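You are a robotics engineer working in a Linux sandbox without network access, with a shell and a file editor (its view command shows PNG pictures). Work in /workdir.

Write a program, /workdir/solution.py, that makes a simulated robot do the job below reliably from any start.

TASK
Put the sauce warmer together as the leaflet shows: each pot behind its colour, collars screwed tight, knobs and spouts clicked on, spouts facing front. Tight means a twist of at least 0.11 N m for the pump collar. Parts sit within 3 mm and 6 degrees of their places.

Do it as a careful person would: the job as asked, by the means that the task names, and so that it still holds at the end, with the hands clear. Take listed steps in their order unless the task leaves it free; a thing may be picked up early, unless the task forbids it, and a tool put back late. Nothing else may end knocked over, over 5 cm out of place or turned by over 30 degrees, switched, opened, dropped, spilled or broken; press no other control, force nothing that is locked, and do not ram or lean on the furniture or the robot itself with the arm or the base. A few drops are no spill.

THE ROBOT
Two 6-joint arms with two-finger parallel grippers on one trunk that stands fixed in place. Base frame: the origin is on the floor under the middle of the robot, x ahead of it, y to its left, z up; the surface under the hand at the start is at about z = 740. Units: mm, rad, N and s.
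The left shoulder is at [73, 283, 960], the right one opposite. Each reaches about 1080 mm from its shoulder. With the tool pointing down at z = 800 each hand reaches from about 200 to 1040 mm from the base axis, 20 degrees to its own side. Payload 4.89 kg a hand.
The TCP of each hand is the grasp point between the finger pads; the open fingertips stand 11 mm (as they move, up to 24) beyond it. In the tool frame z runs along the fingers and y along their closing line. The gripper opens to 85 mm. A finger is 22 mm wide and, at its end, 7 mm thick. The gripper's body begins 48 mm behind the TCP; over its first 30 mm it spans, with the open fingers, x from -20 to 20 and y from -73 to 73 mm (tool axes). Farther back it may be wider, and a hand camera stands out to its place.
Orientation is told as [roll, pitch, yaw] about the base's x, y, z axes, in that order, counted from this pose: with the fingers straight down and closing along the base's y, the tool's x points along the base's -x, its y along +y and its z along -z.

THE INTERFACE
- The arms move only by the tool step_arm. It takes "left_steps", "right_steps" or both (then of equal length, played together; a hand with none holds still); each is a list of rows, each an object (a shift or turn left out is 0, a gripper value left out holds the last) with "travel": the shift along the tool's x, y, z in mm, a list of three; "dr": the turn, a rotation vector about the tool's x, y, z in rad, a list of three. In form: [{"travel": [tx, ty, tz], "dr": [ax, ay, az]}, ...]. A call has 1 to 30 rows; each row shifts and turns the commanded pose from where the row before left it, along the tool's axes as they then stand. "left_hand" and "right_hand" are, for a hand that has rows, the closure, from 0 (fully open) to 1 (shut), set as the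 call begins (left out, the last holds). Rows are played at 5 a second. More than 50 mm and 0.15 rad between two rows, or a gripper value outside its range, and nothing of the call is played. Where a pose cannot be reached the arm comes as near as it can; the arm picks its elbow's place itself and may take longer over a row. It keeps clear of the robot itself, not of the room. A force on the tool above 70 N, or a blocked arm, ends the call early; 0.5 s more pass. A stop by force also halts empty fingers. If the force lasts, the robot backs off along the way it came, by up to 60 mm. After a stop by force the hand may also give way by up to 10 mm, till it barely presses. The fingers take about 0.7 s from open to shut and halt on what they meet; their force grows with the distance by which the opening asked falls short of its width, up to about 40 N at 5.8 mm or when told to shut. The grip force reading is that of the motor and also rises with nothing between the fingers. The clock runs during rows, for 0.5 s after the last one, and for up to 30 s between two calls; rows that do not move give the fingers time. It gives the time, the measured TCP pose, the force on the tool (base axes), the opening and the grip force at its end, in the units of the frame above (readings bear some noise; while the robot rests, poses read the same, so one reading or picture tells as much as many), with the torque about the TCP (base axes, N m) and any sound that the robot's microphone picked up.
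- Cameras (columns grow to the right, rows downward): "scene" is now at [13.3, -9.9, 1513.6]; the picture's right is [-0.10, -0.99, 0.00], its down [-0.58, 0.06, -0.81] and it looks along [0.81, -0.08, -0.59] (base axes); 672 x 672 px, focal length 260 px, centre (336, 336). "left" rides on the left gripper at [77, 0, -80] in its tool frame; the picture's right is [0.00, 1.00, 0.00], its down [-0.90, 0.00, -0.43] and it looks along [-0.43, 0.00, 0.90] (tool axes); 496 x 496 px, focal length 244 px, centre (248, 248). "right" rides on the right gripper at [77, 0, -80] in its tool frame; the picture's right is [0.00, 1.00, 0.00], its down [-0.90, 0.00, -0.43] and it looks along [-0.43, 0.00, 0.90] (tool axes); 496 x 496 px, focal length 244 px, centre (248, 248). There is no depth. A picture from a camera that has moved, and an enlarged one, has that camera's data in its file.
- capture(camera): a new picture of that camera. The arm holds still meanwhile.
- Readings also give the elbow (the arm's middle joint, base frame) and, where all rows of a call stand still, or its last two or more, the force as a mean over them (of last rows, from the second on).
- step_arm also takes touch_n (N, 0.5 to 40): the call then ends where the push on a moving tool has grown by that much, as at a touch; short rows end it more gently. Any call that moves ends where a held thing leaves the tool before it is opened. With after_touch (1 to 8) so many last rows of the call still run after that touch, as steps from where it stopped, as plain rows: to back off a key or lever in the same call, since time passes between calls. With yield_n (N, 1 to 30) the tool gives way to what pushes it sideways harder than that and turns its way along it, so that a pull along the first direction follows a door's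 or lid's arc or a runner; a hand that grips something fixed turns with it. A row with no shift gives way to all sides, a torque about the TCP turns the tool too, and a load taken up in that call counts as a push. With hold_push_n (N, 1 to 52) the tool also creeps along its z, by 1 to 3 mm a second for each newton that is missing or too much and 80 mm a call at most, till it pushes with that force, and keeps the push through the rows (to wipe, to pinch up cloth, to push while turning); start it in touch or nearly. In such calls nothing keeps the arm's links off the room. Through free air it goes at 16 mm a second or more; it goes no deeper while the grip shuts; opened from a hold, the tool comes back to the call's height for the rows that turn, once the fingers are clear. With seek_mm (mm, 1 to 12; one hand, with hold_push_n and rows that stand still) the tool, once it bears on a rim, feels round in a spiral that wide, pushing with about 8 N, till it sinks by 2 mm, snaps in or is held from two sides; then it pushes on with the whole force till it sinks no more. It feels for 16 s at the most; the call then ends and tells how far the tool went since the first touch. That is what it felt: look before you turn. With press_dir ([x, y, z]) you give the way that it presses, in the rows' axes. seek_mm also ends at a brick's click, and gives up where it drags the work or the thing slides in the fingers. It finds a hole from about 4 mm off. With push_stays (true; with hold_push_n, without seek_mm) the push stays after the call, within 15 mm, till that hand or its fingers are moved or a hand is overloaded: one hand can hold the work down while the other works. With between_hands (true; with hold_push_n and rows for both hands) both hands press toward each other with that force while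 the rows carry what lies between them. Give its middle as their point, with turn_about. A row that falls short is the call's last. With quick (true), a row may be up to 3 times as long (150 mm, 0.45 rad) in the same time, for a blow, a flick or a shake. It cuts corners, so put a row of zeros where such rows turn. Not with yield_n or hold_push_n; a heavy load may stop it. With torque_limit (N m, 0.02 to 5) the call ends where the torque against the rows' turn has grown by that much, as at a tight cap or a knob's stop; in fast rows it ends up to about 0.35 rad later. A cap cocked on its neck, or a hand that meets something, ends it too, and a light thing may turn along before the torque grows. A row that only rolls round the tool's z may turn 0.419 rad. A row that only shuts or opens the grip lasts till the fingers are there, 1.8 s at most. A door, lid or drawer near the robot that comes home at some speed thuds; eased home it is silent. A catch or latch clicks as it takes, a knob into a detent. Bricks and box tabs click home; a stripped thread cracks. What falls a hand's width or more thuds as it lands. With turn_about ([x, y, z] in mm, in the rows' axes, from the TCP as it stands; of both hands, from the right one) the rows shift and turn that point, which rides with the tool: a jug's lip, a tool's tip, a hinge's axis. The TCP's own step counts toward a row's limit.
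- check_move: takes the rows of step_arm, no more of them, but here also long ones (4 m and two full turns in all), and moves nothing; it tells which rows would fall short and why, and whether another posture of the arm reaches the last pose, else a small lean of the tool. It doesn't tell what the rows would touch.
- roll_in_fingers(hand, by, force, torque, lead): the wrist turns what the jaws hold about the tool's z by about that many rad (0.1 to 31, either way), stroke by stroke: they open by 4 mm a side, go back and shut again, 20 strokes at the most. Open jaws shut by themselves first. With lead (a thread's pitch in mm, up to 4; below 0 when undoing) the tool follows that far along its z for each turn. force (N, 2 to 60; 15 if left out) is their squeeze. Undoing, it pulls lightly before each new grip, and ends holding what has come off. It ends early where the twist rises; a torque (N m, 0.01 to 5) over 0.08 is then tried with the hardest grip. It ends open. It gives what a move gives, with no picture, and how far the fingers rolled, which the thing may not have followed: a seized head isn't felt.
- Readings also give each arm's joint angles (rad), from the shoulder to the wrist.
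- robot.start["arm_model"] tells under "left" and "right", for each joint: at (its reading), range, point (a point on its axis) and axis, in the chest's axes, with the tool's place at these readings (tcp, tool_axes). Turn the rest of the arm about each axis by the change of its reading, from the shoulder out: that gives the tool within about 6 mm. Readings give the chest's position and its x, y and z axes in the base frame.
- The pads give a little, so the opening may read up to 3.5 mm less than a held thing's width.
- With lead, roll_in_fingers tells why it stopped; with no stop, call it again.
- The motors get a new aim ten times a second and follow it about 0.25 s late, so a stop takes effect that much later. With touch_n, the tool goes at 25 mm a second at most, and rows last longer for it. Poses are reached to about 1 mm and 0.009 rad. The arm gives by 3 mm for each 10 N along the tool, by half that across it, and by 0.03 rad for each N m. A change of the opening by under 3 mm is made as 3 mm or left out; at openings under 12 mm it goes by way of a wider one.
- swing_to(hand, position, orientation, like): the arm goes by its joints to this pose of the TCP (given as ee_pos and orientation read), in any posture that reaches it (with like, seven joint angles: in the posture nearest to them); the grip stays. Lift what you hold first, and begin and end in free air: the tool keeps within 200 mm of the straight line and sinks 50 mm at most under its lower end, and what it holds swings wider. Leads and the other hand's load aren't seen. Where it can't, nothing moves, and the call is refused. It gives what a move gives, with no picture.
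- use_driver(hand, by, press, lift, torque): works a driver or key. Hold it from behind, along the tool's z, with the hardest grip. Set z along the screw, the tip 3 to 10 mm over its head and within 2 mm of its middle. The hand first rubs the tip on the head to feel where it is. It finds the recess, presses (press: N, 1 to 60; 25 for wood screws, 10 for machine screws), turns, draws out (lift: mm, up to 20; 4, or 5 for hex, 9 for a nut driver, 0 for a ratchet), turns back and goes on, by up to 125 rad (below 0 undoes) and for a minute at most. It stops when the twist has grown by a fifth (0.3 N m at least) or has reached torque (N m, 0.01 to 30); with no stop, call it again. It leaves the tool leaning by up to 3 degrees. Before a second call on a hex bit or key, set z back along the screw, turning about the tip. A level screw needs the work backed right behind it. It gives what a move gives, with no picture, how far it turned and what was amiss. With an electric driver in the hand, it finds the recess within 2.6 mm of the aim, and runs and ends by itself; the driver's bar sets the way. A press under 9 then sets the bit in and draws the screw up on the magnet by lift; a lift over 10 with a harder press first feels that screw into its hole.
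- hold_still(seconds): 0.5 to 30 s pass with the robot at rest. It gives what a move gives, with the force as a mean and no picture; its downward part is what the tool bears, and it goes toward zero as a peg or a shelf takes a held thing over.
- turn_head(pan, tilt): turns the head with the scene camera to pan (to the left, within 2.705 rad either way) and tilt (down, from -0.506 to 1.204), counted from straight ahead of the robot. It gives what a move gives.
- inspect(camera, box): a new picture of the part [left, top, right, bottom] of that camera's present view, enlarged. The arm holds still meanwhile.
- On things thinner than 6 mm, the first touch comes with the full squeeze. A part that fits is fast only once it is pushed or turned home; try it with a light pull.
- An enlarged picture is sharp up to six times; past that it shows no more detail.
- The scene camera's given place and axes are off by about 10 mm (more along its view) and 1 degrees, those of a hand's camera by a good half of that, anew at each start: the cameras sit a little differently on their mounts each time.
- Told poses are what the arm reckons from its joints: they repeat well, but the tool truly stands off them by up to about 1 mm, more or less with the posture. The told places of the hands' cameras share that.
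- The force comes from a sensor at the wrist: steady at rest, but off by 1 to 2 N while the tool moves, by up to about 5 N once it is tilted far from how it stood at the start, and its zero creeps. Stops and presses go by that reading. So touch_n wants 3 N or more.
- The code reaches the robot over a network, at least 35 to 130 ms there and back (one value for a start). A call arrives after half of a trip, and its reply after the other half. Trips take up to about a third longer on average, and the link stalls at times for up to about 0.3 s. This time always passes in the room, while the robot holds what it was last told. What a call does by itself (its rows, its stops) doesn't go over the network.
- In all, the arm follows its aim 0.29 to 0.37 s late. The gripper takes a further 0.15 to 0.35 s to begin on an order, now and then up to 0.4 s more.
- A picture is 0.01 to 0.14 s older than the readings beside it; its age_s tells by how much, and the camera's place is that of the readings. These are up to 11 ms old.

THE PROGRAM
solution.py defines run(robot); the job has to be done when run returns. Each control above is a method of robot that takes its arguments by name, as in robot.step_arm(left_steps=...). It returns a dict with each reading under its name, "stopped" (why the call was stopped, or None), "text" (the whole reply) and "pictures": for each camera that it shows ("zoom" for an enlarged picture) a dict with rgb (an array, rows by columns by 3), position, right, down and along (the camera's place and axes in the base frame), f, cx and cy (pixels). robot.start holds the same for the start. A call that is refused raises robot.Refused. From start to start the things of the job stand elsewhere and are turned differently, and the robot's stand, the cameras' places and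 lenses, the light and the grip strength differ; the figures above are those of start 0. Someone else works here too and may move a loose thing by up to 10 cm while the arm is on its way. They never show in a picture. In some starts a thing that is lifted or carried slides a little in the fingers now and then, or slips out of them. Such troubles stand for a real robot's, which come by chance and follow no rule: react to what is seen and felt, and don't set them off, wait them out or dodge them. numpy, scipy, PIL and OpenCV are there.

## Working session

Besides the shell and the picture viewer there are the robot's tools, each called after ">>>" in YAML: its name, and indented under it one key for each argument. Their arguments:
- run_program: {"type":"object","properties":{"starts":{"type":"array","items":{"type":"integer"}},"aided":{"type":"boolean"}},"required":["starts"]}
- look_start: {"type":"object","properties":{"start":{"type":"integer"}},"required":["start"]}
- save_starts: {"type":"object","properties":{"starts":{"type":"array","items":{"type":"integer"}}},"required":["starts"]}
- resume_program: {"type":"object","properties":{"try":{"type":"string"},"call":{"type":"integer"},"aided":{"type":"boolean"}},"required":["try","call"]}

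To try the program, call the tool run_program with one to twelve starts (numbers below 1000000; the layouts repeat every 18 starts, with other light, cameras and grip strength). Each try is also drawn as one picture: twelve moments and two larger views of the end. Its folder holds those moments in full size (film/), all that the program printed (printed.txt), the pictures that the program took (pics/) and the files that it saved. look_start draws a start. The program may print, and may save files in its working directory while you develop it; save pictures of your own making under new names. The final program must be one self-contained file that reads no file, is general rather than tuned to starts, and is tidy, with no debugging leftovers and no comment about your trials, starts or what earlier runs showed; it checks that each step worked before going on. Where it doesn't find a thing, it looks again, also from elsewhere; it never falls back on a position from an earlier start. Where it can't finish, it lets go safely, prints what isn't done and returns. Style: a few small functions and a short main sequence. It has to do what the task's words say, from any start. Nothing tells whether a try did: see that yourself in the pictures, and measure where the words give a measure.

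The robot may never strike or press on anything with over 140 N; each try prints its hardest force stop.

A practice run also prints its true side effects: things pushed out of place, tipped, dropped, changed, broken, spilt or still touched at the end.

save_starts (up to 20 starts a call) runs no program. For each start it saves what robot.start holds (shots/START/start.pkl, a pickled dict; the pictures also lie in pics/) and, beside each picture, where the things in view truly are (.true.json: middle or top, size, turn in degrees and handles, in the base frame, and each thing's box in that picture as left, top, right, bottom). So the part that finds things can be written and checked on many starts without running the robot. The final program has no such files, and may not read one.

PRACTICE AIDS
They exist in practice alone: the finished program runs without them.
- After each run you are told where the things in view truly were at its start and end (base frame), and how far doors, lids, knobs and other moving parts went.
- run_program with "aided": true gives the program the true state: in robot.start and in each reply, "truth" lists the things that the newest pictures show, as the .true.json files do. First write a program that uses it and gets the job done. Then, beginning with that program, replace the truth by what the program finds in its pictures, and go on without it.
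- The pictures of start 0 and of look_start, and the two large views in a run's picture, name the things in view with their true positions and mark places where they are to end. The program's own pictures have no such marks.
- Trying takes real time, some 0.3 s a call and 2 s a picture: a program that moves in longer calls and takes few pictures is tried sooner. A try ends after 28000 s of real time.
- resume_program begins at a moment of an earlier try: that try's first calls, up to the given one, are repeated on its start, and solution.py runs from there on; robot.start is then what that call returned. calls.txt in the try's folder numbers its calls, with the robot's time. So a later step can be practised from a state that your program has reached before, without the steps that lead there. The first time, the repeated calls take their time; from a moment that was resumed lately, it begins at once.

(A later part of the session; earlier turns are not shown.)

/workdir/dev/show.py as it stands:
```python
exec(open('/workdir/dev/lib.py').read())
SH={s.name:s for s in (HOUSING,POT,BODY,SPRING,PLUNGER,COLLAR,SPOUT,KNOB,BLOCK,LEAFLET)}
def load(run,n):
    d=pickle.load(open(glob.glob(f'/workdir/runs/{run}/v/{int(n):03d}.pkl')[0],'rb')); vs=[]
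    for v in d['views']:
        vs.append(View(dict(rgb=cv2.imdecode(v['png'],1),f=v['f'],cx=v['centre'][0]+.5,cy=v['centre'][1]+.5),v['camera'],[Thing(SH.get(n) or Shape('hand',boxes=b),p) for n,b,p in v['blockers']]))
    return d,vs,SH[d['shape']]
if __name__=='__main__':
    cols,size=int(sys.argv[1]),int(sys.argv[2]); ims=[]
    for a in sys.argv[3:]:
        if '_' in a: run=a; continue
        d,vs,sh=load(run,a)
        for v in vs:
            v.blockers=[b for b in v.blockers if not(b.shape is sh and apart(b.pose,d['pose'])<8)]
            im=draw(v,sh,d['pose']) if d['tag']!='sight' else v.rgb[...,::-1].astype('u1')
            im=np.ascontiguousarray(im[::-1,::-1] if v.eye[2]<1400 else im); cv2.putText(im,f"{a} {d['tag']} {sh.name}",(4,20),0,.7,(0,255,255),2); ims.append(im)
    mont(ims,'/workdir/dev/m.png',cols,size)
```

View /workdir/dev/m.png

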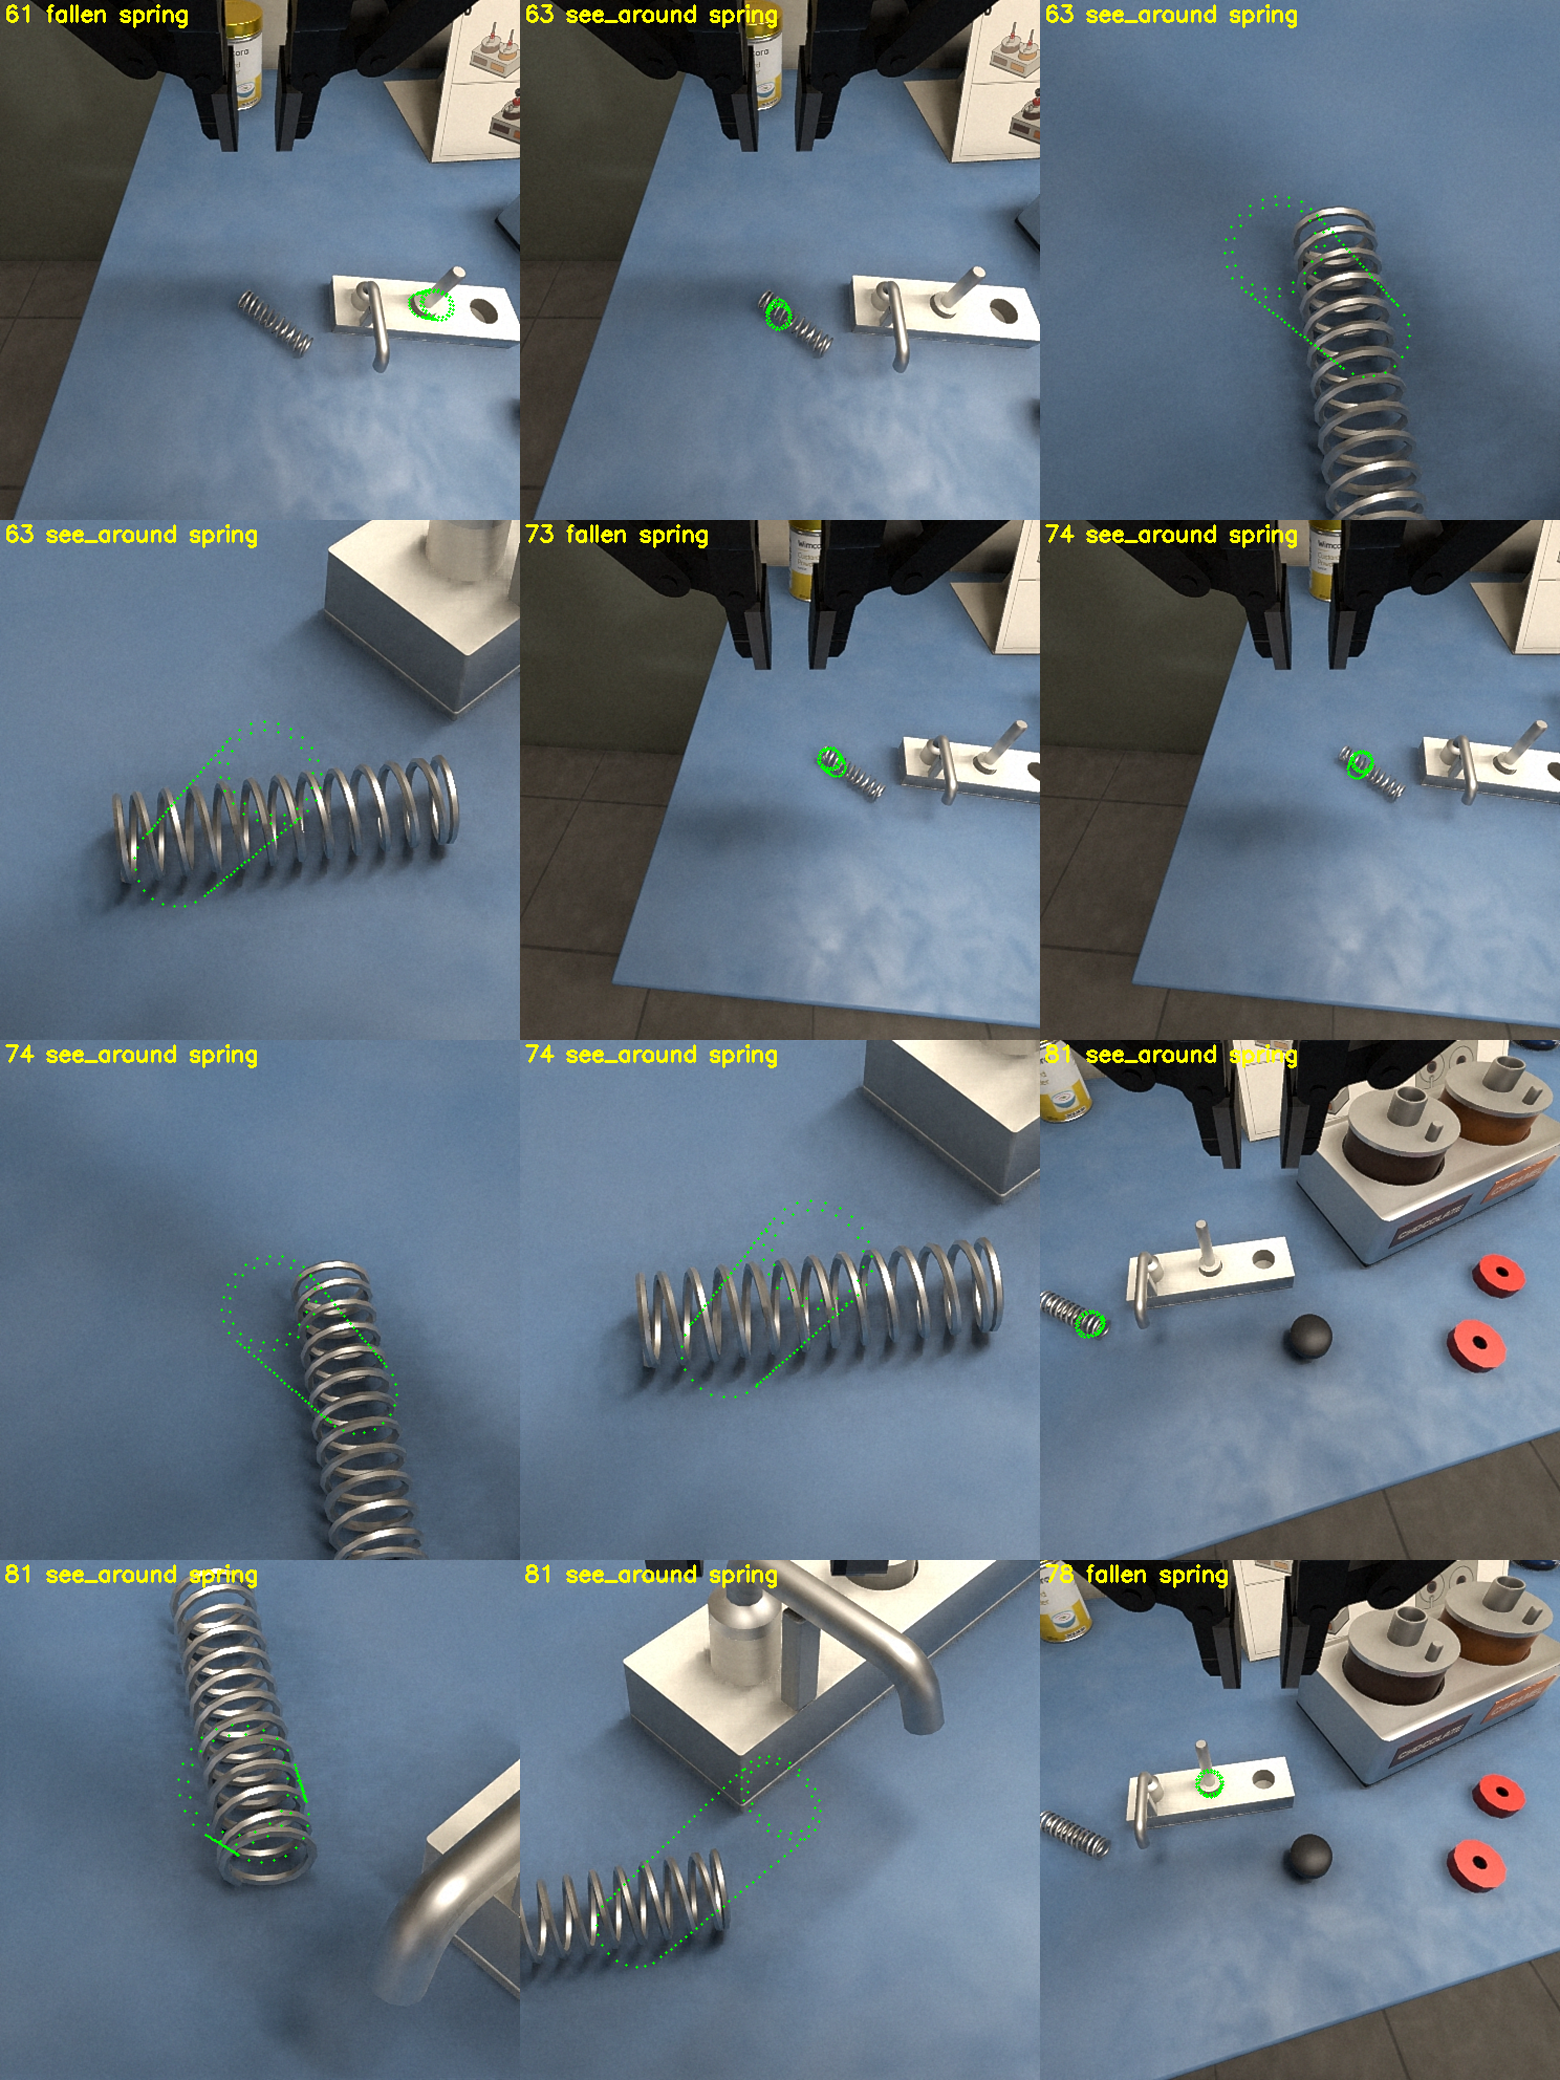

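```bash
cd /workdir; grep -v '   \.' runs/019_start13/log.txt | grep -v TRUTH | grep -v refit | awk '{n=substr($1,2)+0} n>=130' | cut -c1-200 | head -50; echo; grep -v '   \.' runs/019_start14/log.txt | grep -v TRUTH | grep -v refit | awk '{n=substr($1,2)+0} n>=130' | cut -c1-200 | head -90
```

```text
[130|262]   see_held pump body 39 (871.6,-81.2,885.5 y17.2 l0.1) moved [-0.14 -0.2  -0.27] q0.86  | T d(0.6,-0.3,-0.5) y17 l0
[139|279] > see_nipple 
[141|282]   orient (871.7,-81.0,758.1 y17.1 l0.1) turned 0 support 37 of 46
[141|282] > install spring left
[141|282] > pick_up left cost 0.2 tilt 0.12 world 0.12 w19 at [-0.  0. 54.] yaw -0.00 spin -0.79 (821.0,375.2,740.0 y-0.0 l0.0)
[153|311]   see_held spring 46 (835.0,33.7,916.0 y-27.8 l0.2) moved [ 0.64 -0.65 -0.09] q0.82  | T d(1.1,-0.3,-0.4) y-166 l0
[159|322] > install spring right
[159|322] > pick_up right cost 0.3 tilt 0.25 world 0.25 w19 at [-0. -0. 55.] yaw 0.26 spin -0.26 (618.9,-183.2,740.0 y0.0 l0.0)
[170|349]   DROP spring (657.4,-170.1,879.4 y-0.1 l0.1)
[172|351] !!! TROUBLE the fingers do not hold the spring
[172|351] > back_off 
[176|359] > review 
[187|359] > take_stock 
[189|366] > hunt 
[189|366]   spot_fallen spring 61 6s 0.63(769.9,-255.3,765.0 y177.7 l39.0) 0.54(678.4,-189.6,743.6 y-157.4 l24.2) 0.51(676.3,-201.5,742.1 y169.1 l20.2)  | T d(127.4,-90.1,41.9) y-15 l90
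[193|378]   see_around spring 62 (784.4,-258.6,747.9 y2.1 l39.5) moved [ 14.48  -3.27 -17.09] q0.27  | T d(141.7,-92.8,24.6) y-15 l90
[197|392]   see_around spring 63 (684.8,-195.5,723.1 y101.7 l22.3) moved [  6.35  -5.83 -20.49] q0.28  | T d(51.1,-36.8,5.2) y-15 l90
[201|424]   see_around spring 64 (625.2,-156.3,721.6 y-68.7 l18.0) moved [-10.5    8.41 -19.44] q0.35  | T d(8.6,-4.0,4.5) y-15 l90
[210|447] sights [65, 66, 67, 68, 69, 70, 71, 72]
[210|447] gather spring [0.34, 0.24, 0.23, 0.23]
[212|454] > hunt 
[212|454]   spot_fallen spring 73 5s 0.67(764.8,-305.9,768.0 y168.7 l27.3) 0.64(769.0,-257.3,770.1 y-179.5 l27.7) 0.57(673.0,-192.4,741.8 y-112.7 l21.8)  | T d(128.2,-140.5,48.7) y-15 l90
[216|465]   see_around spring 74 (776.0,-306.4,748.1 y169.1 l28.1) moved [ 11.2   -0.58 -19.82] q0.36  | T d(138.8,-142.1,28.7) y-15 l90
[220|483]   see_around spring 75 (782.5,-255.2,745.6 y180.0 l31.0) moved [ 13.52   2.08 -24.51] q0.28  | T d(143.9,-95.6,25.2) y-15 l90
[224|496]   see_around spring 76 (686.4,-192.1,725.0 y-56.0 l24.8) moved [ 13.42   0.29 -16.83] q0.30  | T d(54.2,-39.2,6.4) y-15 l90
[226|519] > hunt 
[226|519]   spot_fallen spring 77 5s 0.41(807.8,16.4,925.4 y-171.1 l175.4) 0.38(794.8,13.2,855.9 y112.5 l1.5) 0.38(844.9,-3.8,824.9 y-166.8 l48.7)  | T d(-27.4,-14.9,93.9) y-154 l0
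[230|531]   see_around spring 78 (824.4,26.0,911.9 y53.2 l173.5) moved [ 16.6    9.59 -13.5 ] q0.23  | T d(-12.4,-4.6,80.5) y-154 l0
[234|550]   see_around spring 79 (860.2,0.8,810.7 y148.5 l51.2) moved [ 15.39   4.62 -14.19] q0.29  | T d(-0.5,-41.3,35.4) y-154 l0
[236|559] > hunt 
[236|559]   spot_fallen spring 80 6s 0.44(771.7,-350.4,768.8 y-146.8 l43.2) 0.37(767.4,-359.2,767.9 y-158.4 l40.8) 0.36(752.5,-361.7,766.4 y-146.3 l21.5)  | T d(130.6,-200.9,44.0) y-15 l90
[240|572]   see_around spring 81 (763.6,-355.2,783.7 y-12.0 l43.7) moved [-8.08 -4.79 14.96] q0.28  | T d(122.3,-205.9,58.7) y-15 l90
[242|580] > hunt 
[242|580]   spot_fallen spring 82 5s 0.49(831.1,-149.3,742.5 y-67.9 l20.1) 0.40(1027.5,-159.1,748.2 y-145.9 l29.3) 0.37(926.8,-94.3,821.2 y-111.6 l44.5)  | T d(-0.6,-194.7,-22.0) y-154 l0
[246|592]   see_around spring 83 (831.3,-137.3,723.8 y156.7 l24.9) moved [  0.27  11.95 -18.68] q0.26  | T d(-1.8,-185.8,-41.8) y-154 l0
[250|605]   see_around spring 84 (1032.8,-154.2,732.6 y79.2 l28.4) moved [  5.32   4.93 -15.56] q0.16  | T d(184.8,-198.3,-34.0) y-154 l0
[252|613] > hunt 
[252|613]   spot_fallen spring 85 6s 0.56(874.3,-80.2,875.8 y-169.1 l23.8) 0.44(1094.1,-3.3,745.9 y169.0 l46.0) 0.42(1095.7,4.6,744.8 y179.6 l45.9)  | T d(25.4,-115.8,110.5) y-154 l0
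[256|626]   see_around spring 86 (879.4,-79.7,864.8 y59.1 l24.1) moved [  5.08   0.57 -11.07] q0.33  | T d(30.4,-115.3,99.4) y-154 l0
[256|626] !!! TROUBLE there is no clear way for the arm
[256|626] > back_off 
[260|639] > review 
[271|639] > take_stock 
[273|646] > hunt 
[273|646]   spot_fallen spring 98 5s 0.62(770.0,-255.5,765.0 y177.6 l38.8) 0.55(676.3,-201.1,741.9 y169.2 l20.1) 0.53(676.3,-193.1,742.3 y-157.6 l22.1)  | T d(127.6,-90.0,42.0) y-15 l90
[277|657]   see_around spring 99 (784.2,-258.2,747.6 y43.6 l39.0) moved [ 14.25  -2.75 -17.46] q0.28  | T d(141.8,-92.7,24.5) y-15 l90
[281|670]   see_around spring 100 (685.7,-192.9,723.3 y66.9 l23.2) moved [  9.39   8.14 -18.62] q0.26  | T d(51.4,-33.9,5.1) y-15 l90
[285|694]   see_around spring 101 (626.0,-156.7,722.3 y-23.5 l18.1) moved [ 33.23  -1.74 -24.36] q0.39  | T d(9.1,-4.6,5.2) y-15 l90
[294|719] sights [102, 103, 104, 105, 106, 107, 108, 109]
[294|719] gather spring [0.36, 0.26, 0.22, 0.21]

[137|277]   DROP spring (839.9,256.8,886.6 y-9.0 l0.3)
[139|280] !!! TROUBLE the fingers do not hold the spring
[139|280] > back_off 
[143|288] > review 
[155|288] > take_stock 
[157|296] > hunt 
[157|296]   spot_fallen spring 54 5s 0.59(839.7,258.8,741.5 y157.9 l20.3) 0.57(779.6,181.7,766.8 y114.5 l23.4) 0.46(748.2,266.2,763.2 y-112.5 l1.9)  | T d(19.3,3.3,10.9) y-170 l64
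[161|307]   see_around spring 55 (834.6,258.3,737.9 y42.6 l48.4) moved [-5.06 -0.47 -3.58] q0.40  | T d(-0.2,-0.2,-2.1) y-170 l64
[165|326]   see_around spring 56 (778.4,174.6,744.3 y135.5 l22.1) moved [ -1.17  -7.12 -22.56] q0.32  | T d(-33.3,-71.7,13.3) y-170 l64
[169|345]   see_around spring 57 (747.5,266.2,745.9 y65.2 l1.7) moved [ -0.64   0.03 -17.34] q0.28  | T d(-60.5,7.7,17.4) y-170 l64
[178|354] sights [58, 59, 60, 61, 62, 63, 64, 65]
[178|354] gather spring [0.58, 0.3, 0.26, 0.21]
[180|362] > hunt 
[180|362]   spot_fallen spring 66 6s 0.47(1022.7,59.1,743.9 y135.8 l27.4) 0.43(999.7,60.8,744.0 y82.0 l66.5) 0.40(1018.7,63.0,743.6 y146.0 l24.2)  | T d(201.0,-190.3,11.6) y-170 l64
[184|375]   see_around spring 67 (1008.7,71.2,760.2 y-35.2 l24.1) moved [-13.95  12.12  16.29] q0.28  | T d(188.8,-178.9,28.8) y-170 l64
[188|393]   see_around spring 68 (994.3,57.3,750.4 y-98.0 l68.6) moved [-5.38 -3.5   6.39] q0.29  | T d(189.6,-169.8,0.0) y-170 l64
[190|408] > hunt 
[190|408]   spot_fallen spring 69 5s 0.62(774.8,183.4,770.2 y168.3 l29.9) 0.60(623.7,125.9,743.3 y90.3 l22.8) 0.45(625.3,123.4,743.5 y68.3 l21.6)  | T d(-50.8,-70.9,37.2) y-170 l64
[194|420]   see_around spring 70 (789.0,179.5,744.4 y34.3 l29.9) moved [ 14.25  -3.82 -25.84] q0.28  | T d(-36.6,-74.9,11.4) y-170 l64
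[198|432]   see_around spring 71 (625.9,140.8,720.7 y12.0 l5.9) moved [  2.26  14.88 -22.61] q0.29  | T d(-185.2,-115.4,-7.9) y-170 l64
[202|463]   see_around spring 72 (854.1,260.4,727.6 y-170.1 l41.9) moved [ 11.08   0.58 -15.41] q0.33  | T d(22.0,-0.2,-9.7) y-170 l64
[204|470] > hunt 
[204|470]   spot_fallen spring 73 6s 0.38(1099.6,437.6,748.6 y-169.3 l45.1) 0.35(1100.1,385.5,743.1 y167.7 l43.9) 0.33(1079.8,399.1,742.2 y179.7 l23.8)  | T d(266.4,174.6,10.0) y-170 l64
[208|483]   see_around spring 74 (1112.3,439.3,735.9 y-168.1 l44.5) moved [ 12.73   1.72 -12.66] q0.22  | T d(279.3,176.9,-2.4) y-170 l64
[210|491] > hunt 
[210|491]   spot_fallen spring 75 4s 0.43(766.5,272.1,773.1 y135.7 l48.3) 0.37(756.5,283.4,769.1 y146.0 l25.9) 0.32(791.3,267.8,770.6 y134.5 l45.5)  | T d(-61.5,30.7,33.1) y-170 l64
[214|502]   see_around spring 76 (777.5,264.7,756.9 y-44.4 l48.0) moved [ 11.02  -7.43 -16.22] q0.30  | T d(-51.1,22.4,17.0) y-170 l64
[216|511] > hunt 
[216|511]   spot_fallen spring 77 7s 0.69(854.6,-96.6,863.6 y102.9 l44.7) 0.63(1039.1,-167.6,746.9 y126.9 l47.4) 0.56(1038.9,-110.8,745.1 y156.1 l45.7)  | T d(109.6,89.8,113.2) y32 l0
[221|532]   see_around spring 78 (851.4,-90.0,872.1 y-32.9 l45.5) moved [-3.17  6.57  8.47] q0.28  | T d(107.1,96.9,121.3) y32 l0
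[225|546]   see_around spring 79 (1028.6,-156.9,760.8 y-7.0 l48.3) moved [-10.48  10.7   13.86] q0.30  | T d(272.6,24.6,8.8) y32 l0
[229|561]   see_around spring 80 (1039.2,-111.7,743.8 y153.1 l44.7) moved [ 0.29 -0.97 -1.29] q0.31  | T d(280.8,64.5,-6.6) y32 l0
[231|570] > hunt 
[231|570]   spot_fallen spring 81 7s 0.63(636.0,-124.3,809.2 y-130.5 l176.3) 0.59(846.8,-83.6,882.6 y-179.9 l51.3) 0.58(744.5,-160.9,743.1 y136.0 l24.2)  | T d(-101.0,36.6,-0.4) y32 l0
[235|583]   see_around spring 82 (637.8,-127.2,790.3 y47.0 l176.2) moved [  1.76  -2.91 -18.82] q0.28  | T d(-99.3,33.7,-19.2) y32 l0
[239|601]   see_around spring 83 (856.9,-85.6,874.6 y43.9 l52.4) moved [10.01 -2.   -7.99] q0.26  | T d(91.5,78.6,120.8) y32 l0
[243|614]   see_around spring 84 (720.1,38.9,728.8 y-58.2 l27.6) moved [ 10.14   5.35 -15.64] q0.20  | T d(-27.5,189.1,-15.5) y32 l0
[245|623] > hunt 
[245|623]   spot_fallen spring 85 5s 0.52(1030.7,-112.2,741.9 y-154.5 l40.9) 0.44(908.5,-137.8,742.7 y-123.3 l23.9) 0.37(1023.1,-132.1,744.4 y-146.4 l25.9)  | T d(273.8,38.2,-6.9) y32 l0
[249|635]   see_around spring 86 (1032.1,-111.5,740.9 y69.5 l39.2) moved [ 1.38  0.69 -1.08] q0.27  | T d(276.7,38.2,-7.3) y32 l0
[253|648]   see_around spring 87 (913.8,-123.7,726.3 y-77.6 l31.9) moved [  5.28  14.08 -16.44] q0.29  | T d(167.9,22.8,-19.3) y32 l0
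[255|655] > hunt 
[255|655]   spot_fallen spring 88 5s 0.65(748.7,-310.8,767.5 y179.2 l24.6) 0.64(756.2,-264.2,768.0 y-179.9 l26.3) 0.60(633.8,-134.7,742.2 y-90.5 l22.7)  | T d(-3.5,-145.5,24.0) y32 l0
[259|666]   see_around spring 89 (760.1,-313.0,745.8 y-133.8 l26.5) moved [ 11.42  -2.18 -21.68] q0.36  | T d(7.0,-147.0,1.8) y32 l0
[263|679]   see_around spring 90 (769.1,-263.3,744.7 y93.9 l30.0) moved [ 12.91   0.91 -23.33] q0.28  | T d(13.8,-100.9,-0.4) y32 l0
[267|693]   see_around spring 91 (636.5,-124.0,723.5 y-112.1 l23.4) moved [  2.76  10.69 -18.71] q0.28  | T d(-105.5,25.8,-19.8) y32 l0
[269|712] > hunt 
[269|712]   spot_fallen spring 92 5s 0.57(1095.6,-435.2,742.2 y177.9 l40.6) 0.55(1093.7,-417.8,744.6 y-157.8 l42.7) 0.41(1094.1,-443.5,743.6 y157.8 l42.2)  | T d(335.3,-269.0,-6.5) y32 l0
[273|724]   see_around spring 93 (1104.7,-415.1,727.3 y22.2 l40.8) moved [  9.09  20.15 -14.85] q0.22  | T d(345.9,-261.0,-21.5) y32 l0
[275|742] > hunt 
[275|742]   spot_fallen spring 94 5s 0.42(582.3,-549.6,741.8 y67.7 l20.0) 0.42(753.7,-355.5,768.8 y-146.3 l43.4) 0.40(742.0,-364.9,768.4 y-156.9 l25.7)  | T d(-151.8,-375.4,-0.7) y32 l0
[279|754]   see_around spring 95 (579.9,-556.4,722.9 y158.1 l20.1) moved [ -2.36  -6.86 -18.87] q0.16  | T d(-154.2,-382.2,-19.6) y32 l0
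[283|768]   see_around spring 96 (747.5,-363.8,748.0 y111.7 l19.3) moved [ -6.12  -8.32 -20.82] q0.29  | T d(-0.8,-205.7,5.7) y32 l0
[283|768] > install spring left
[283|768] > take_stock 
[286|791] > hunt 
[286|791]   spot_fallen spring 97 7s 0.59(839.8,258.5,741.6 y157.8 l20.6) 0.56(775.8,186.3,764.9 y87.7 l18.8) 0.48(768.6,234.0,763.2 y56.3 l4.2)  | T d(19.2,3.3,11.0) y-170 l64
[290|803]   see_around spring 98 (846.8,256.7,723.0 y-157.1 l21.0) moved [  6.99  -1.86 -18.59] q0.35  | T d(25.8,0.8,-7.7) y-170 l64
[294|816]   see_around spring 99 (778.3,175.1,744.7 y-96.9 l21.3) moved [  2.48 -11.23 -20.15] q0.30  | T d(-33.4,-71.6,14.0) y-170 l64
[298|829]   see_around spring 100 (769.0,234.5,752.6 y100.7 l3.1) moved [  0.42   0.46 -10.56] q0.30  | T d(-41.8,-23.9,24.2) y-170 l64
[307|839] sights [101, 102, 103, 104, 105, 106, 107, 108]
[307|839] gather spring [0.59, 0.26, 0.23, 0.23]
[309|847] > hunt 
[309|847]   spot_fallen spring 109 5s 0.43(998.8,61.3,745.8 y82.3 l66.2) 0.40(1018.6,62.8,743.7 y146.0 l24.0) 0.38(1039.6,96.3,743.6 y158.4 l25.3)  | T d(192.9,-166.2,-3.2) y-170 l64
[313|859]   see_around spring 110 (994.1,65.5,755.3 y-54.0 l66.4) moved [-4.73  4.17  9.46] q0.30  | T d(187.8,-162.0,6.2) y-170 l64
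[317|872]   see_around spring 111 (1008.6,71.6,759.5 y-125.2 l23.5) moved [-10.07   8.81  15.8 ] q0.29  | T d(188.8,-178.8,28.2) y-170 l64
[321|885]   see_around spring 112 (1050.9,93.5,727.5 y-19.3 l25.6) moved [ 11.29  -2.75 -16.15] q0.23  | T d(227.0,-164.3,-4.3) y-170 l64
[323|893] > hunt 
[323|893]   spot_fallen spring 113 4s 0.65(774.5,183.7,770.0 y168.3 l29.7) 0.61(625.0,124.6,744.0 y90.5 l22.9) 0.48(628.2,123.2,744.7 y101.4 l24.0)  | T d(-51.0,-70.7,37.1) y-170 l64
[327|904]   see_around spring 114 (789.1,179.8,743.9 y-55.1 l29.9) moved [ 14.59  -3.87 -26.15] q0.28  | T d(-36.5,-74.7,10.9) y-170 l64
[331|916]   see_around spring 115 (639.7,132.0,723.6 y124.5 l18.4) moved [ 14.63   7.39 -20.36] q0.28  | T d(-177.3,-119.5,-6.5) y-170 l64
[335|942]   see_around spring 116 (779.5,233.4,748.1 y-114.0 l25.9) moved [ 13.49   2.17 -18.77] q0.29  | T d(-44.3,-28.5,16.2) y-170 l64
[337|950] > hunt 
[337|950]   spot_fallen spring 117 4s 0.37(1099.5,437.8,748.4 y-169.4 l44.8) 0.36(1101.8,379.5,744.4 y168.9 l43.2) 0.36(1079.3,399.7,741.8 y-169.8 l23.4)  | T d(266.4,174.9,9.9) y-170 l64
[339|957] > hunt 
[339|957]   spot_fallen spring 118 5s 0.44(766.5,271.9,773.2 y135.7 l48.2) 0.44(747.8,284.9,746.4 y124.7 l30.3) 0.38(756.2,282.7,768.4 y145.9 l25.2)  | T d(-61.5,30.4,33.3) y-170 l64
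[343|967]   see_around spring 119 (756.8,274.9,725.9 y-10.3 l31.5) moved [ -9.64   2.94 -47.3 ] q0.33  | T d(-64.3,29.3,-7.6) y-170 l64
[345|979] > hunt 
[345|979]   spot_fallen spring 120 6s 0.68(854.6,-96.9,864.4 y103.0 l45.3) 0.55(1038.3,-112.3,745.9 y144.3 l45.6) 0.46(847.8,35.0,879.7 y146.7 l15.4)  | T d(109.4,89.7,113.7) y32 l0
[350|999]   see_around spring 121 (850.2,-83.3,878.8 y-165.5 l45.4) moved [-4.4  13.53 14.44] q0.28  | T d(105.7,103.5,128.1) y32 l0
[354|1012]   see_around spring 122 (1033.0,-107.9,751.8 y98.0 l44.8) moved [-5.35  4.43  5.94] q0.31  | T d(274.6,68.5,1.4) y32 l0
[358|1025]   see_around spring 123 (853.6,32.8,858.2 y13.6 l15.7) moved [  5.84  -2.19 -21.49] q0.33  | T d(36.0,-222.5,128.5) y-170 l64
[360|1032] > hunt 
[360|1032]   spot_fallen spring 124 5s 0.62(848.5,-82.2,884.9 y-179.5 l53.7) 0.45(738.1,-157.8,742.1 y135.7 l22.1) 0.44(637.6,-128.5,739.3 y135.0 l3.5)  | T d(82.7,80.2,130.3) y32 l0
[364|1043]   see_around spring 125 (832.5,-83.9,896.1 y1.0 l53.3) moved [-16.06  -1.67  11.23] q0.26  | T d(66.7,79.6,141.8) y32 l0
[368|1055]   see_around spring 126 (638.7,-130.9,721.0 y-135.2 l2.8) moved [  1.1   -2.34 -18.27] q0.22  | T d(-99.4,33.8,-19.4) y32 l0
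[372|1068]   see_around spring 127 (720.9,37.9,729.5 y165.2 l27.9) moved [ 10.92   4.46 -14.84] q0.19  | T d(-27.4,188.4,-14.9) y32 l0
[374|1076] > hunt 
[374|1076]   spot_fallen spring 128 4s 0.69(1031.6,-111.9,742.1 y-145.3 l40.0) 0.38(1008.2,-145.1,746.5 y-146.1 l31.9) 0.31(1026.6,-106.6,743.2 y-122.9 l43.0)  | T d(275.9,37.6,-6.4) y32 l0
[378|1087]   see_around spring 129 (1035.3,-109.1,736.3 y-102.3 l39.6) moved [ 3.72  2.8  -5.88] q0.29  | T d(279.9,40.5,-12.1) y32 l0
```

```bash
cd /workdir; cat dev/data.py; ls dev; for r in runs/*; do n=$(grep -c spot_fallen $r/log.txt 2>/dev/null); [ "${n:-0}" -gt 0 ] && echo $r $n $(grep spot_fallen $r/log.txt | awk '{print $3}' | sort | uniq -c | tr '\n' ' '); done; grep -h "DROP" runs/*/log.txt | wc -l
```

```text
exec(open('/workdir/dev/show.py').read().split("if __name__")[0])
import re
def cases(kind, name, runs='01[6-9]*', far=15):
    """(run, n, views, guess, pose, true centre, true yaw, true lean) from the logs."""
    for f in sorted(glob.glob(f'/workdir/runs/{runs}/log.txt')):
        run=f.split('/')[-2]
        for l in open(f):
            m=re.search(kind+' '+name+r' (\d+) .* q([\d.]+) +\| T d\(([-\d.]+),([-\d.]+),([-\d.]+)\) y([-\d]+) l([-\d.]+)',l)
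            if not m: continue
            dd=np.array([float(m[i]) for i in (3,4,5)]); d,vs,sh=load(run,m[1])
            c=apply(d['pose'],(-25.5 if sh is SPOUT else 0,0,sh.cloud[:,2].max()/2))
            if (np.linalg.norm(dd)<far)==(far>0) or (far<0 and np.linalg.norm(dd)>-far): 
                if far<0 and np.linalg.norm(dd)<-far: continue
                yield run,int(m[1]),vs,d['guess'],d['pose'],c-dd,float(m[6]),float(m[7])
all.png
base.py
build.sh
cal0.py
data.py
debug.py
e1.py
e2.py
e3.py
e4.py
e5.py
e6.py
e7.py
e8.py
e9.py
ed.py
geo.py
kin0.py
last.sh
lg.sh
lib.py
m.png
mont.py
o1.txt
o2.txt
rect.py
show.py
src_013
src_016
t1.py
t2.py
t3.py
t4.py
t5.py
t6.py
t7.py
t8.py
t9.py
x_drop.py
x_offset.py
runs/016_start17 6 6 spring
runs/016_start4 1 1 pot
runs/016_start5 15 15 spout
runs/017_start5 1 1 pump
runs/018_start7 1 1 spout
runs/019_start12 154 154 spring
runs/019_start13 39 39 spring
runs/019_start14 58 1 collar 1 plunger 56 spring
runs/019_start15 1 1 pot
5
```

```bash
cd /workdir; grep -v '   \.' runs/019_start14/log.txt | grep -v TRUTH | grep -v "refit" | awk '{n=substr($1,2)+0} n>=400' | grep -v "see_around spring\|hunt\|spot_fallen spring" | cut -c1-200 | head -60
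```

```text
[408|1204] > pick_up right cost 0.3 tilt 0.25 world 0.25 w19 at [-0. -0. 55.] yaw 0.52 spin 0.00 (738.0,-162.9,740.1 y-0.0 l0.1)
[419|1230]   see_held spring 141 (845.2,35.7,914.3 y0.0 l0.3) moved [-0.55 -0.31 -0.72] q0.81  | T d(0.4,-0.2,-1.1) y32 l0
[425|1240] > install spring right
[425|1240] > take_stock 
[449|1314] sights [147, 148, 149, 150, 151, 152, 153, 154]
[449|1314] gather spring [0.3, 0.21, 0.2, 0.18]
[554|1732] !!! TROUBLE a spring is nowhere to be seen
[554|1732] > back_off 
[558|1744] > review 
[569|1744] > take_stock 
[592|1799] sights [201, 202, 203, 204, 205, 206, 207, 208]
[592|1799] gather spring [0.3, 0.22, 0.19, 0.19]
[689|2181] > install spring right
[689|2181] > take_stock 
[713|2270] sights [242, 243, 244, 245, 246, 247, 248, 249]
[713|2270] gather spring [0.3, 0.24, 0.22, 0.18]
[810|2656] !!! TROUBLE a spring is nowhere to be seen
[810|2656] > back_off 
[814|2667] > review 
[825|2667] > take_stock 
[831|2685] > install spring right
[831|2685] > pick_up left cost 0.9 tilt 1.13 world 0.00 w19 at [ 6.  0. 29.] yaw 0.02 spin 0.00 (840.2,259.3,747.9 y-179.2 l64.9)
[840|2726] > set_down 
[842|2733]   see_held spring 294 (836.5,350.9,780.4 y-89.7 l0.3) moved [ 0.04  0.02 -0.44] q0.83  | T d(0.3,-0.1,-0.0) y-70 l0
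[850|2749] > pick_up left cost 0.5 tilt 0.38 world 0.38 w19 at [-0. -0. 56.] yaw -0.00 spin -2.09 (837.0,351.1,739.9 y-90.0 l0.0)
[861|2771]   see_held spring 298 (847.8,-85.1,913.3 y-120.1 l0.5) moved [-0.21  0.42 -0.88] q0.81  | T d(0.0,-0.2,-1.1) y-100 l0
[867|2781] > install plunger left
[867|2781] > pick_up left cost 0.3 tilt 0.25 world 0.25 w10 at [-0.  0. 61.] yaw -0.33 spin 0.00 (768.2,231.6,744.0 y11.0 l0.1)
[877|2799]   DROP plunger (767.0,231.4,874.8 y11.1 l0.4)
[879|2802] !!! TROUBLE the fingers do not hold the plunger
[879|2802] > back_off 
[883|2809] > review 
[893|2809] > take_stock 
[895|2816]   spot_fallen plunger 312 4s 0.58(775.0,183.7,768.5 y156.5 l26.8) 0.40(765.9,230.6,768.7 y135.5 l43.3) 0.34(774.6,190.1,767.7 y168.3 l23.4)  | T d(10.0,-56.9,19.5) y14 l55
[899|2827]   see_around plunger 313 (786.7,176.5,743.3 y156.6 l27.6) moved [ 11.65  -7.2  -25.21] q0.39  | T d(21.1,-63.8,-6.0) y14 l55
[903|2835]   see_around plunger 314 (773.2,226.0,762.9 y134.7 l55.1) moved [ 7.28 -4.59 -5.88] q0.72  | T d(-0.2,-0.2,0.2) y14 l55
[903|2835] > install plunger left
[903|2835] > pick_up left cost 1.6 tilt 0.81 world 0.15 w20 at [ 8. -0. 21.] yaw -0.79 spin 0.00 (773.2,226.0,762.9 y134.7 l55.1)
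[912|2852] > set_down 
[915|2861]   see_held plunger 317 (837.3,351.9,780.7 y-89.9 l0.6) moved [-0.44  0.16 -0.06] q0.89  | T d(0.4,0.5,0.2) y161 l1
[923|2876]   see_around plunger 318 (837.4,350.2,739.4 y-89.9 l0.2) moved [-0.23 -0.56 -0.56] q0.93  | T d(0.3,-0.9,-0.1) y161 l0
[923|2876] > pick_up left cost 0.3 tilt 0.25 world 0.25 w10 at [-0. -0. 61.] yaw 0.00 spin -2.09 (837.4,350.2,739.4 y-89.9 l0.0)
[934|2895]   see_held plunger 321 (849.7,35.9,914.2 y-119.4 l1.5) moved [ 1.75 -1.09  0.11] q0.71  | T d(0.7,-0.6,-0.3) y132 l0
[936|2900]   see_held2 plunger 322 (847.7,37.0,914.3 y-119.4 l0.2) moved [-0.26  0.08  0.24] q0.68  | T d(-0.4,-1.0,-0.2) y132 l0
[945|2914] > install plunger right
[945|2914] > pick_up right cost 0.2 tilt 0.12 world 0.12 w10 at [-0. -0. 60.] yaw 0.37 spin 0.00 (750.0,-312.6,743.9 y-8.8 l0.1)
[957|2938]   see_held plunger 327 (848.9,-84.8,914.7 y0.3 l0.1) moved [ 0.15  0.07 -0.31] q0.76  | T d(0.0,0.3,-0.8) y0 l0
[965|2950] > install collar left
[965|2950] > pick_up left cost 0.5 tilt 0.12 world 0.12 w38 at [ 0. -0.  3.] yaw -0.53 spin 0.00 (707.6,19.5,740.1 y-0.5 l0.1)
[977|2976]   see_held collar 332 (847.6,37.5,951.9 y0.4 l0.6) moved [ 0.7  -0.06 -0.24] q0.96  | T d(-0.5,-0.5,-0.1) y17 l0
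[986|2989] > stroke collar by -5.00 0.085
[996|3010] > stroke collar by -5.00 0.085
[1006|3034] > stroke collar by -5.00 0.085
[1016|3058] > stroke collar by -5.00 0.085
[1026|3081] > stroke collar by -5.00 0.085
[1036|3105] > stroke collar by -5.00 0.085
[1046|3127] > stroke collar by -5.00 0.085
[1055|3148] > stroke collar by -0.60 0.23
[1064|3167] > see_nipple 
[1066|3169]   orient (847.9,34.2,758.1 y1.5 l0.1) turned 0 support 39 of 46
```

```bash
cd /workdir; for r in runs/01[3-9]*; do grep -H "TROUBLE" $r/log.txt 2>/dev/null | cut -c6-140 | head -4; done; echo; grep -n -B9 -A3 "TROUBLE the fingers do not hold" runs/016_start17/log.txt | head -16 | cut -c1-220;  grep -n -B9 -A3 "TROUBLE the fingers do not hold" runs/018_start7/log.txt | head -16 | cut -c1-220; grep -n -B7 -A1 "TROUBLE" runs/016_start5/log.txt | head -24 | cut -c1-220
```

```text
013_start0/log.txt:[130|272] !!! TROUBLE the fingers met something beside the pump body
013_start0/log.txt:[134|279] !!! TROUBLE the fingers met something beside the pump body
013_start0/log.txt:[138|286] !!! TROUBLE the fingers met something beside the pump body
013_start0/log.txt:[142|293] !!! TROUBLE the fingers met something beside the pump body
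014_start17/log.txt:[190|383] !!! TROUBLE the spring does not go in
014_start17/log.txt:[255|476] !!! TROUBLE the spring does not go in
014_start17/log.txt:[338|604] !!! TROUBLE the spring does not go in
014_start17/log.txt:[421|734] !!! TROUBLE the spring does not go in
014_start2/log.txt:[426|882] !!! TROUBLE the knob is not where it was
014_start4/log.txt:[162|336] !!! TROUBLE the arm did not get where it was sent
014_start4/log.txt:[449|933] !!! TROUBLE the arm did not get where it was sent
014_start4/log.txt:[471|952] !!! TROUBLE the spout is not where it was
014_start4/log.txt:[511|1022] !!! TROUBLE the spout is not where it was
015_start11/log.txt:[37|82] !!! TROUBLE the pot is not where it was
015_start17/log.txt:[320|642] !!! TROUBLE the plunger is not where it was
015_start4/log.txt:[82|167] !!! TROUBLE the fingers met something beside the pump body
015_start5/log.txt:[59|120] !!! TROUBLE the pot is not where it was
016_start17/log.txt:[144|272] !!! TROUBLE the spring is not where it was
016_start17/log.txt:[170|305] !!! TROUBLE the spring is not where it was
016_start17/log.txt:[195|337] !!! TROUBLE the spring is not where it was
016_start17/log.txt:[245|420] !!! TROUBLE the spring is not where it was
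016_start4/log.txt:[44|92] !!! TROUBLE the pot is not where it was
016_start5/log.txt:[428|822] !!! TROUBLE the spout does not go in
016_start5/log.txt:[472|871] !!! TROUBLE the spout does not go in
016_start5/log.txt:[501|930] !!! TROUBLE the spout is not where it was
016_start5/log.txt:[532|996] !!! TROUBLE no hand can take the spout
017_start1/log.txt:[233|419] !!! TROUBLE the collar does not go in
017_start5/log.txt:[131|256] !!! TROUBLE the pump body is not where it was
017_start5/log.txt:[210|414] !!! TROUBLE the spring does not go in
017_start5/log.txt:[248|493] !!! TROUBLE the spring does not go in
018_start10/log.txt:[155|302] !!! TROUBLE there is no clear way for the arm
018_start10/log.txt:[298|590] !!! TROUBLE the plunger is not as it should be in the fingers
018_start7/log.txt:[516|1078] !!! TROUBLE the spout is not where it was
019_start12/log.txt:[174|358] !!! TROUBLE the fingers do not hold the spring
019_start12/log.txt:[420|1247] !!! TROUBLE a spring is nowhere to be seen
019_start12/log.txt:[660|2111] !!! TROUBLE a spring is nowhere to be seen
019_start12/log.txt:[888|2907] !!! TROUBLE a spring is nowhere to be seen
019_start13/log.txt:[172|351] !!! TROUBLE the fingers do not hold the spring
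019_start13/log.txt:[256|626] !!! TROUBLE there is no clear way for the arm
019_start13/log.txt:[348|920] !!! TROUBLE there is no clear way for the arm
019_start13/log.txt:[432|1144] !!! TROUBLE there is no clear way for the arm
019_start14/log.txt:[139|280] !!! TROUBLE the fingers do not hold the spring
019_start14/log.txt:[554|1732] !!! TROUBLE a spring is nowhere to be seen
019_start14/log.txt:[810|2656] !!! TROUBLE a spring is nowhere to be seen
019_start14/log.txt:[879|2802] !!! TROUBLE the fingers do not hold the plunger
019_start15/log.txt:[41|84] !!! TROUBLE the pot is not where it was
019_start15/log.txt:[72|123] !!! TROUBLE no hand can take the pot
019_start15/log.txt:[94|123] !!! TROUBLE no hand can take the pot
019_start15/log.txt:[116|123] !!! TROUBLE no hand can take the pot

388-[284|473] > pick_up left cost 1.1 tilt 0.03 world 0.90 w19 at [ 3. -0. 27.] yaw -0.92 spin 0.00 (854.8,88.6,880.2 y132.5 l49.9)
389-[285|476]    . l 1 hand=0.54 [860.4, 209.3, 969.3] F [-0.2, 0.6, -0.4] M -0.04 w 40.3 
390-[286|479]    . l 15 [830.3, 121.6, 1030.1] F [1.0, 1.0, -1.0] M -0.11 w 40.3 
391-[287|479]   refit spring 115 (852.7,90.7,880.1 y133.2 l49.8) moved [-2.16  2.08 -0.1 ] q0.69  | T d(-26.6,-97.5,105.5) y-150 l0
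392-[288|481]    . l 4 [827.7, 122.8, 968.9] F [0.7, 0.9, -0.8] M -0.06 w 40.3 
393-[289|481]   refit spring 116 (847.5,95.5,880.1 y132.6 l49.8) moved [-5.15  4.88 -0.04] q0.60  | T d(-31.5,-92.5,105.4) y-150 l0
394-[290|482]    . l 2 [822.6, 128.7, 969.8] F [0.7, 0.5, -1.2] M -0.05 w 40.3 
395-[291|487]    . l 21 touch=4 [821.9, 128.3, 910.8] F [0.6, 0.6, -1.3] M -0.03 w 40.3 
396-[292|488]    . l 1 hand=1.0 [821.9, 128.3, 910.8] F [0.5, 0.4, -1.1] M -0.02 w 0.0 
397:[292|488] !!! TROUBLE the fingers do not hold the spring
398-[292|488] > back_off 
399-[293|490]    . l 1 hand=0.81 [821.9, 128.3, 910.8] F [0.6, 0.5, -0.8] M -0.03 w 16.0 
400-[294|491]    . l 5 [821.8, 128.3, 950.5] F [0.7, 0.8, -1.4] M -0.07 w 16.0 
490-[422|816]    . l 6 [782.3, 134.0, 952.8] F [0.0, 0.9, 0.9] M 0.01 w 8.8 
491-[423|816]   see_held spout 115 (781.3,134.6,905.9 y6.1 l0.3) moved [-0.01  0.01 -0.04] q0.89  | T d(-1.0,-0.2,0.5) y6 l0
492-[424|816]   refit pump body 116 (815.4,132.2,757.5 y-3.3 l0.1) moved [-0.12 -0.26  0.17] q0.92  | T d(-0.6,0.3,-0.5) y6 l0
493-[425|818]    . l 3 [786.2, 134.4, 930.7] F [0.3, 1.2, 0.4] M 0.02 w 8.8 
494-[426|819]    . l 2 [786.0, 134.5, 923.5] F [0.5, 0.6, 0.3] M 0.02 w 8.8 
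495-[427|820]    . l 9 touch=4 [786.1, 134.8, 920.5] F [0.5, 0.9, 0.9] M 0.01 w 8.8 stopped in row 4 (left hand): TOUCH
496-[428|822]    . l 5 [786.5, 133.8, 953.1] F [0.4, 0.8, -0.9] M -0.01 w 8.8 
497:[428|822] !!! TROUBLE the spout does not go in
498-[428|822] > back_off 
--
553-[466|866]    . l 6 [781.0, 138.1, 952.7] F [0.4, 1.0, 0.7] M 0.01 w 8.8 
554-[467|866]   see_held spout 131 (781.9,138.6,906.5 y6.4 l0.1) moved [-0.02  0.   -0.04] q0.89  | T d(0.5,0.7,1.0) y6 l4
555-[468|866]   refit pump body 132 (815.4,132.4,757.6 y-7.8 l0.1) moved [ 0.04 -0.01  0.03] q0.91  | T d(-0.6,0.5,-0.4) y6 l0
556-[469|867]    . l 3 [785.5, 136.8, 930.0] F [0.2, 0.8, 0.8] M 0.01 w 8.8 
557-[470|868]    . l 2 [785.5, 136.8, 923.0] F [0.2, 0.7, 0.9] M 0.02 w 8.8 
558-[471|870]    . l 9 touch=4 [785.1, 137.1, 919.6] F [0.4, 0.3, 2.0] M 0.02 w 8.8 stopped in row 4 (left hand): TOUCH
559-[472|871]    . l 5 [784.7, 136.9, 952.6] F [0.1, 0.7, -0.1] M -0.02 w 8.8 
560:[472|871] !!! TROUBLE the spout does not go in
561-[472|871] > back_off 
--
601-[497|922]    . l 16 [851.4, 346.0, 900.0] F [2.0, 0.9, 1.4] M -0.09 w 38.0 
602-[498|922]   see_around spout 143 (875.0,452.7,747.1 y-158.9 l45.0) moved [-15.63 139.35  -2.01] q0.95  | T d(131.6,68.4,18.8) y3 l17
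603-[498|922] > install spout left
604-[498|922] > pick_up left cost 1.0 tilt 0.49 world 0.30 w9 at [ 2. -0. 29.] yaw 0.45 spin 0.00 (875.0,452.7,747.1 y-158.9 l45.0)
```

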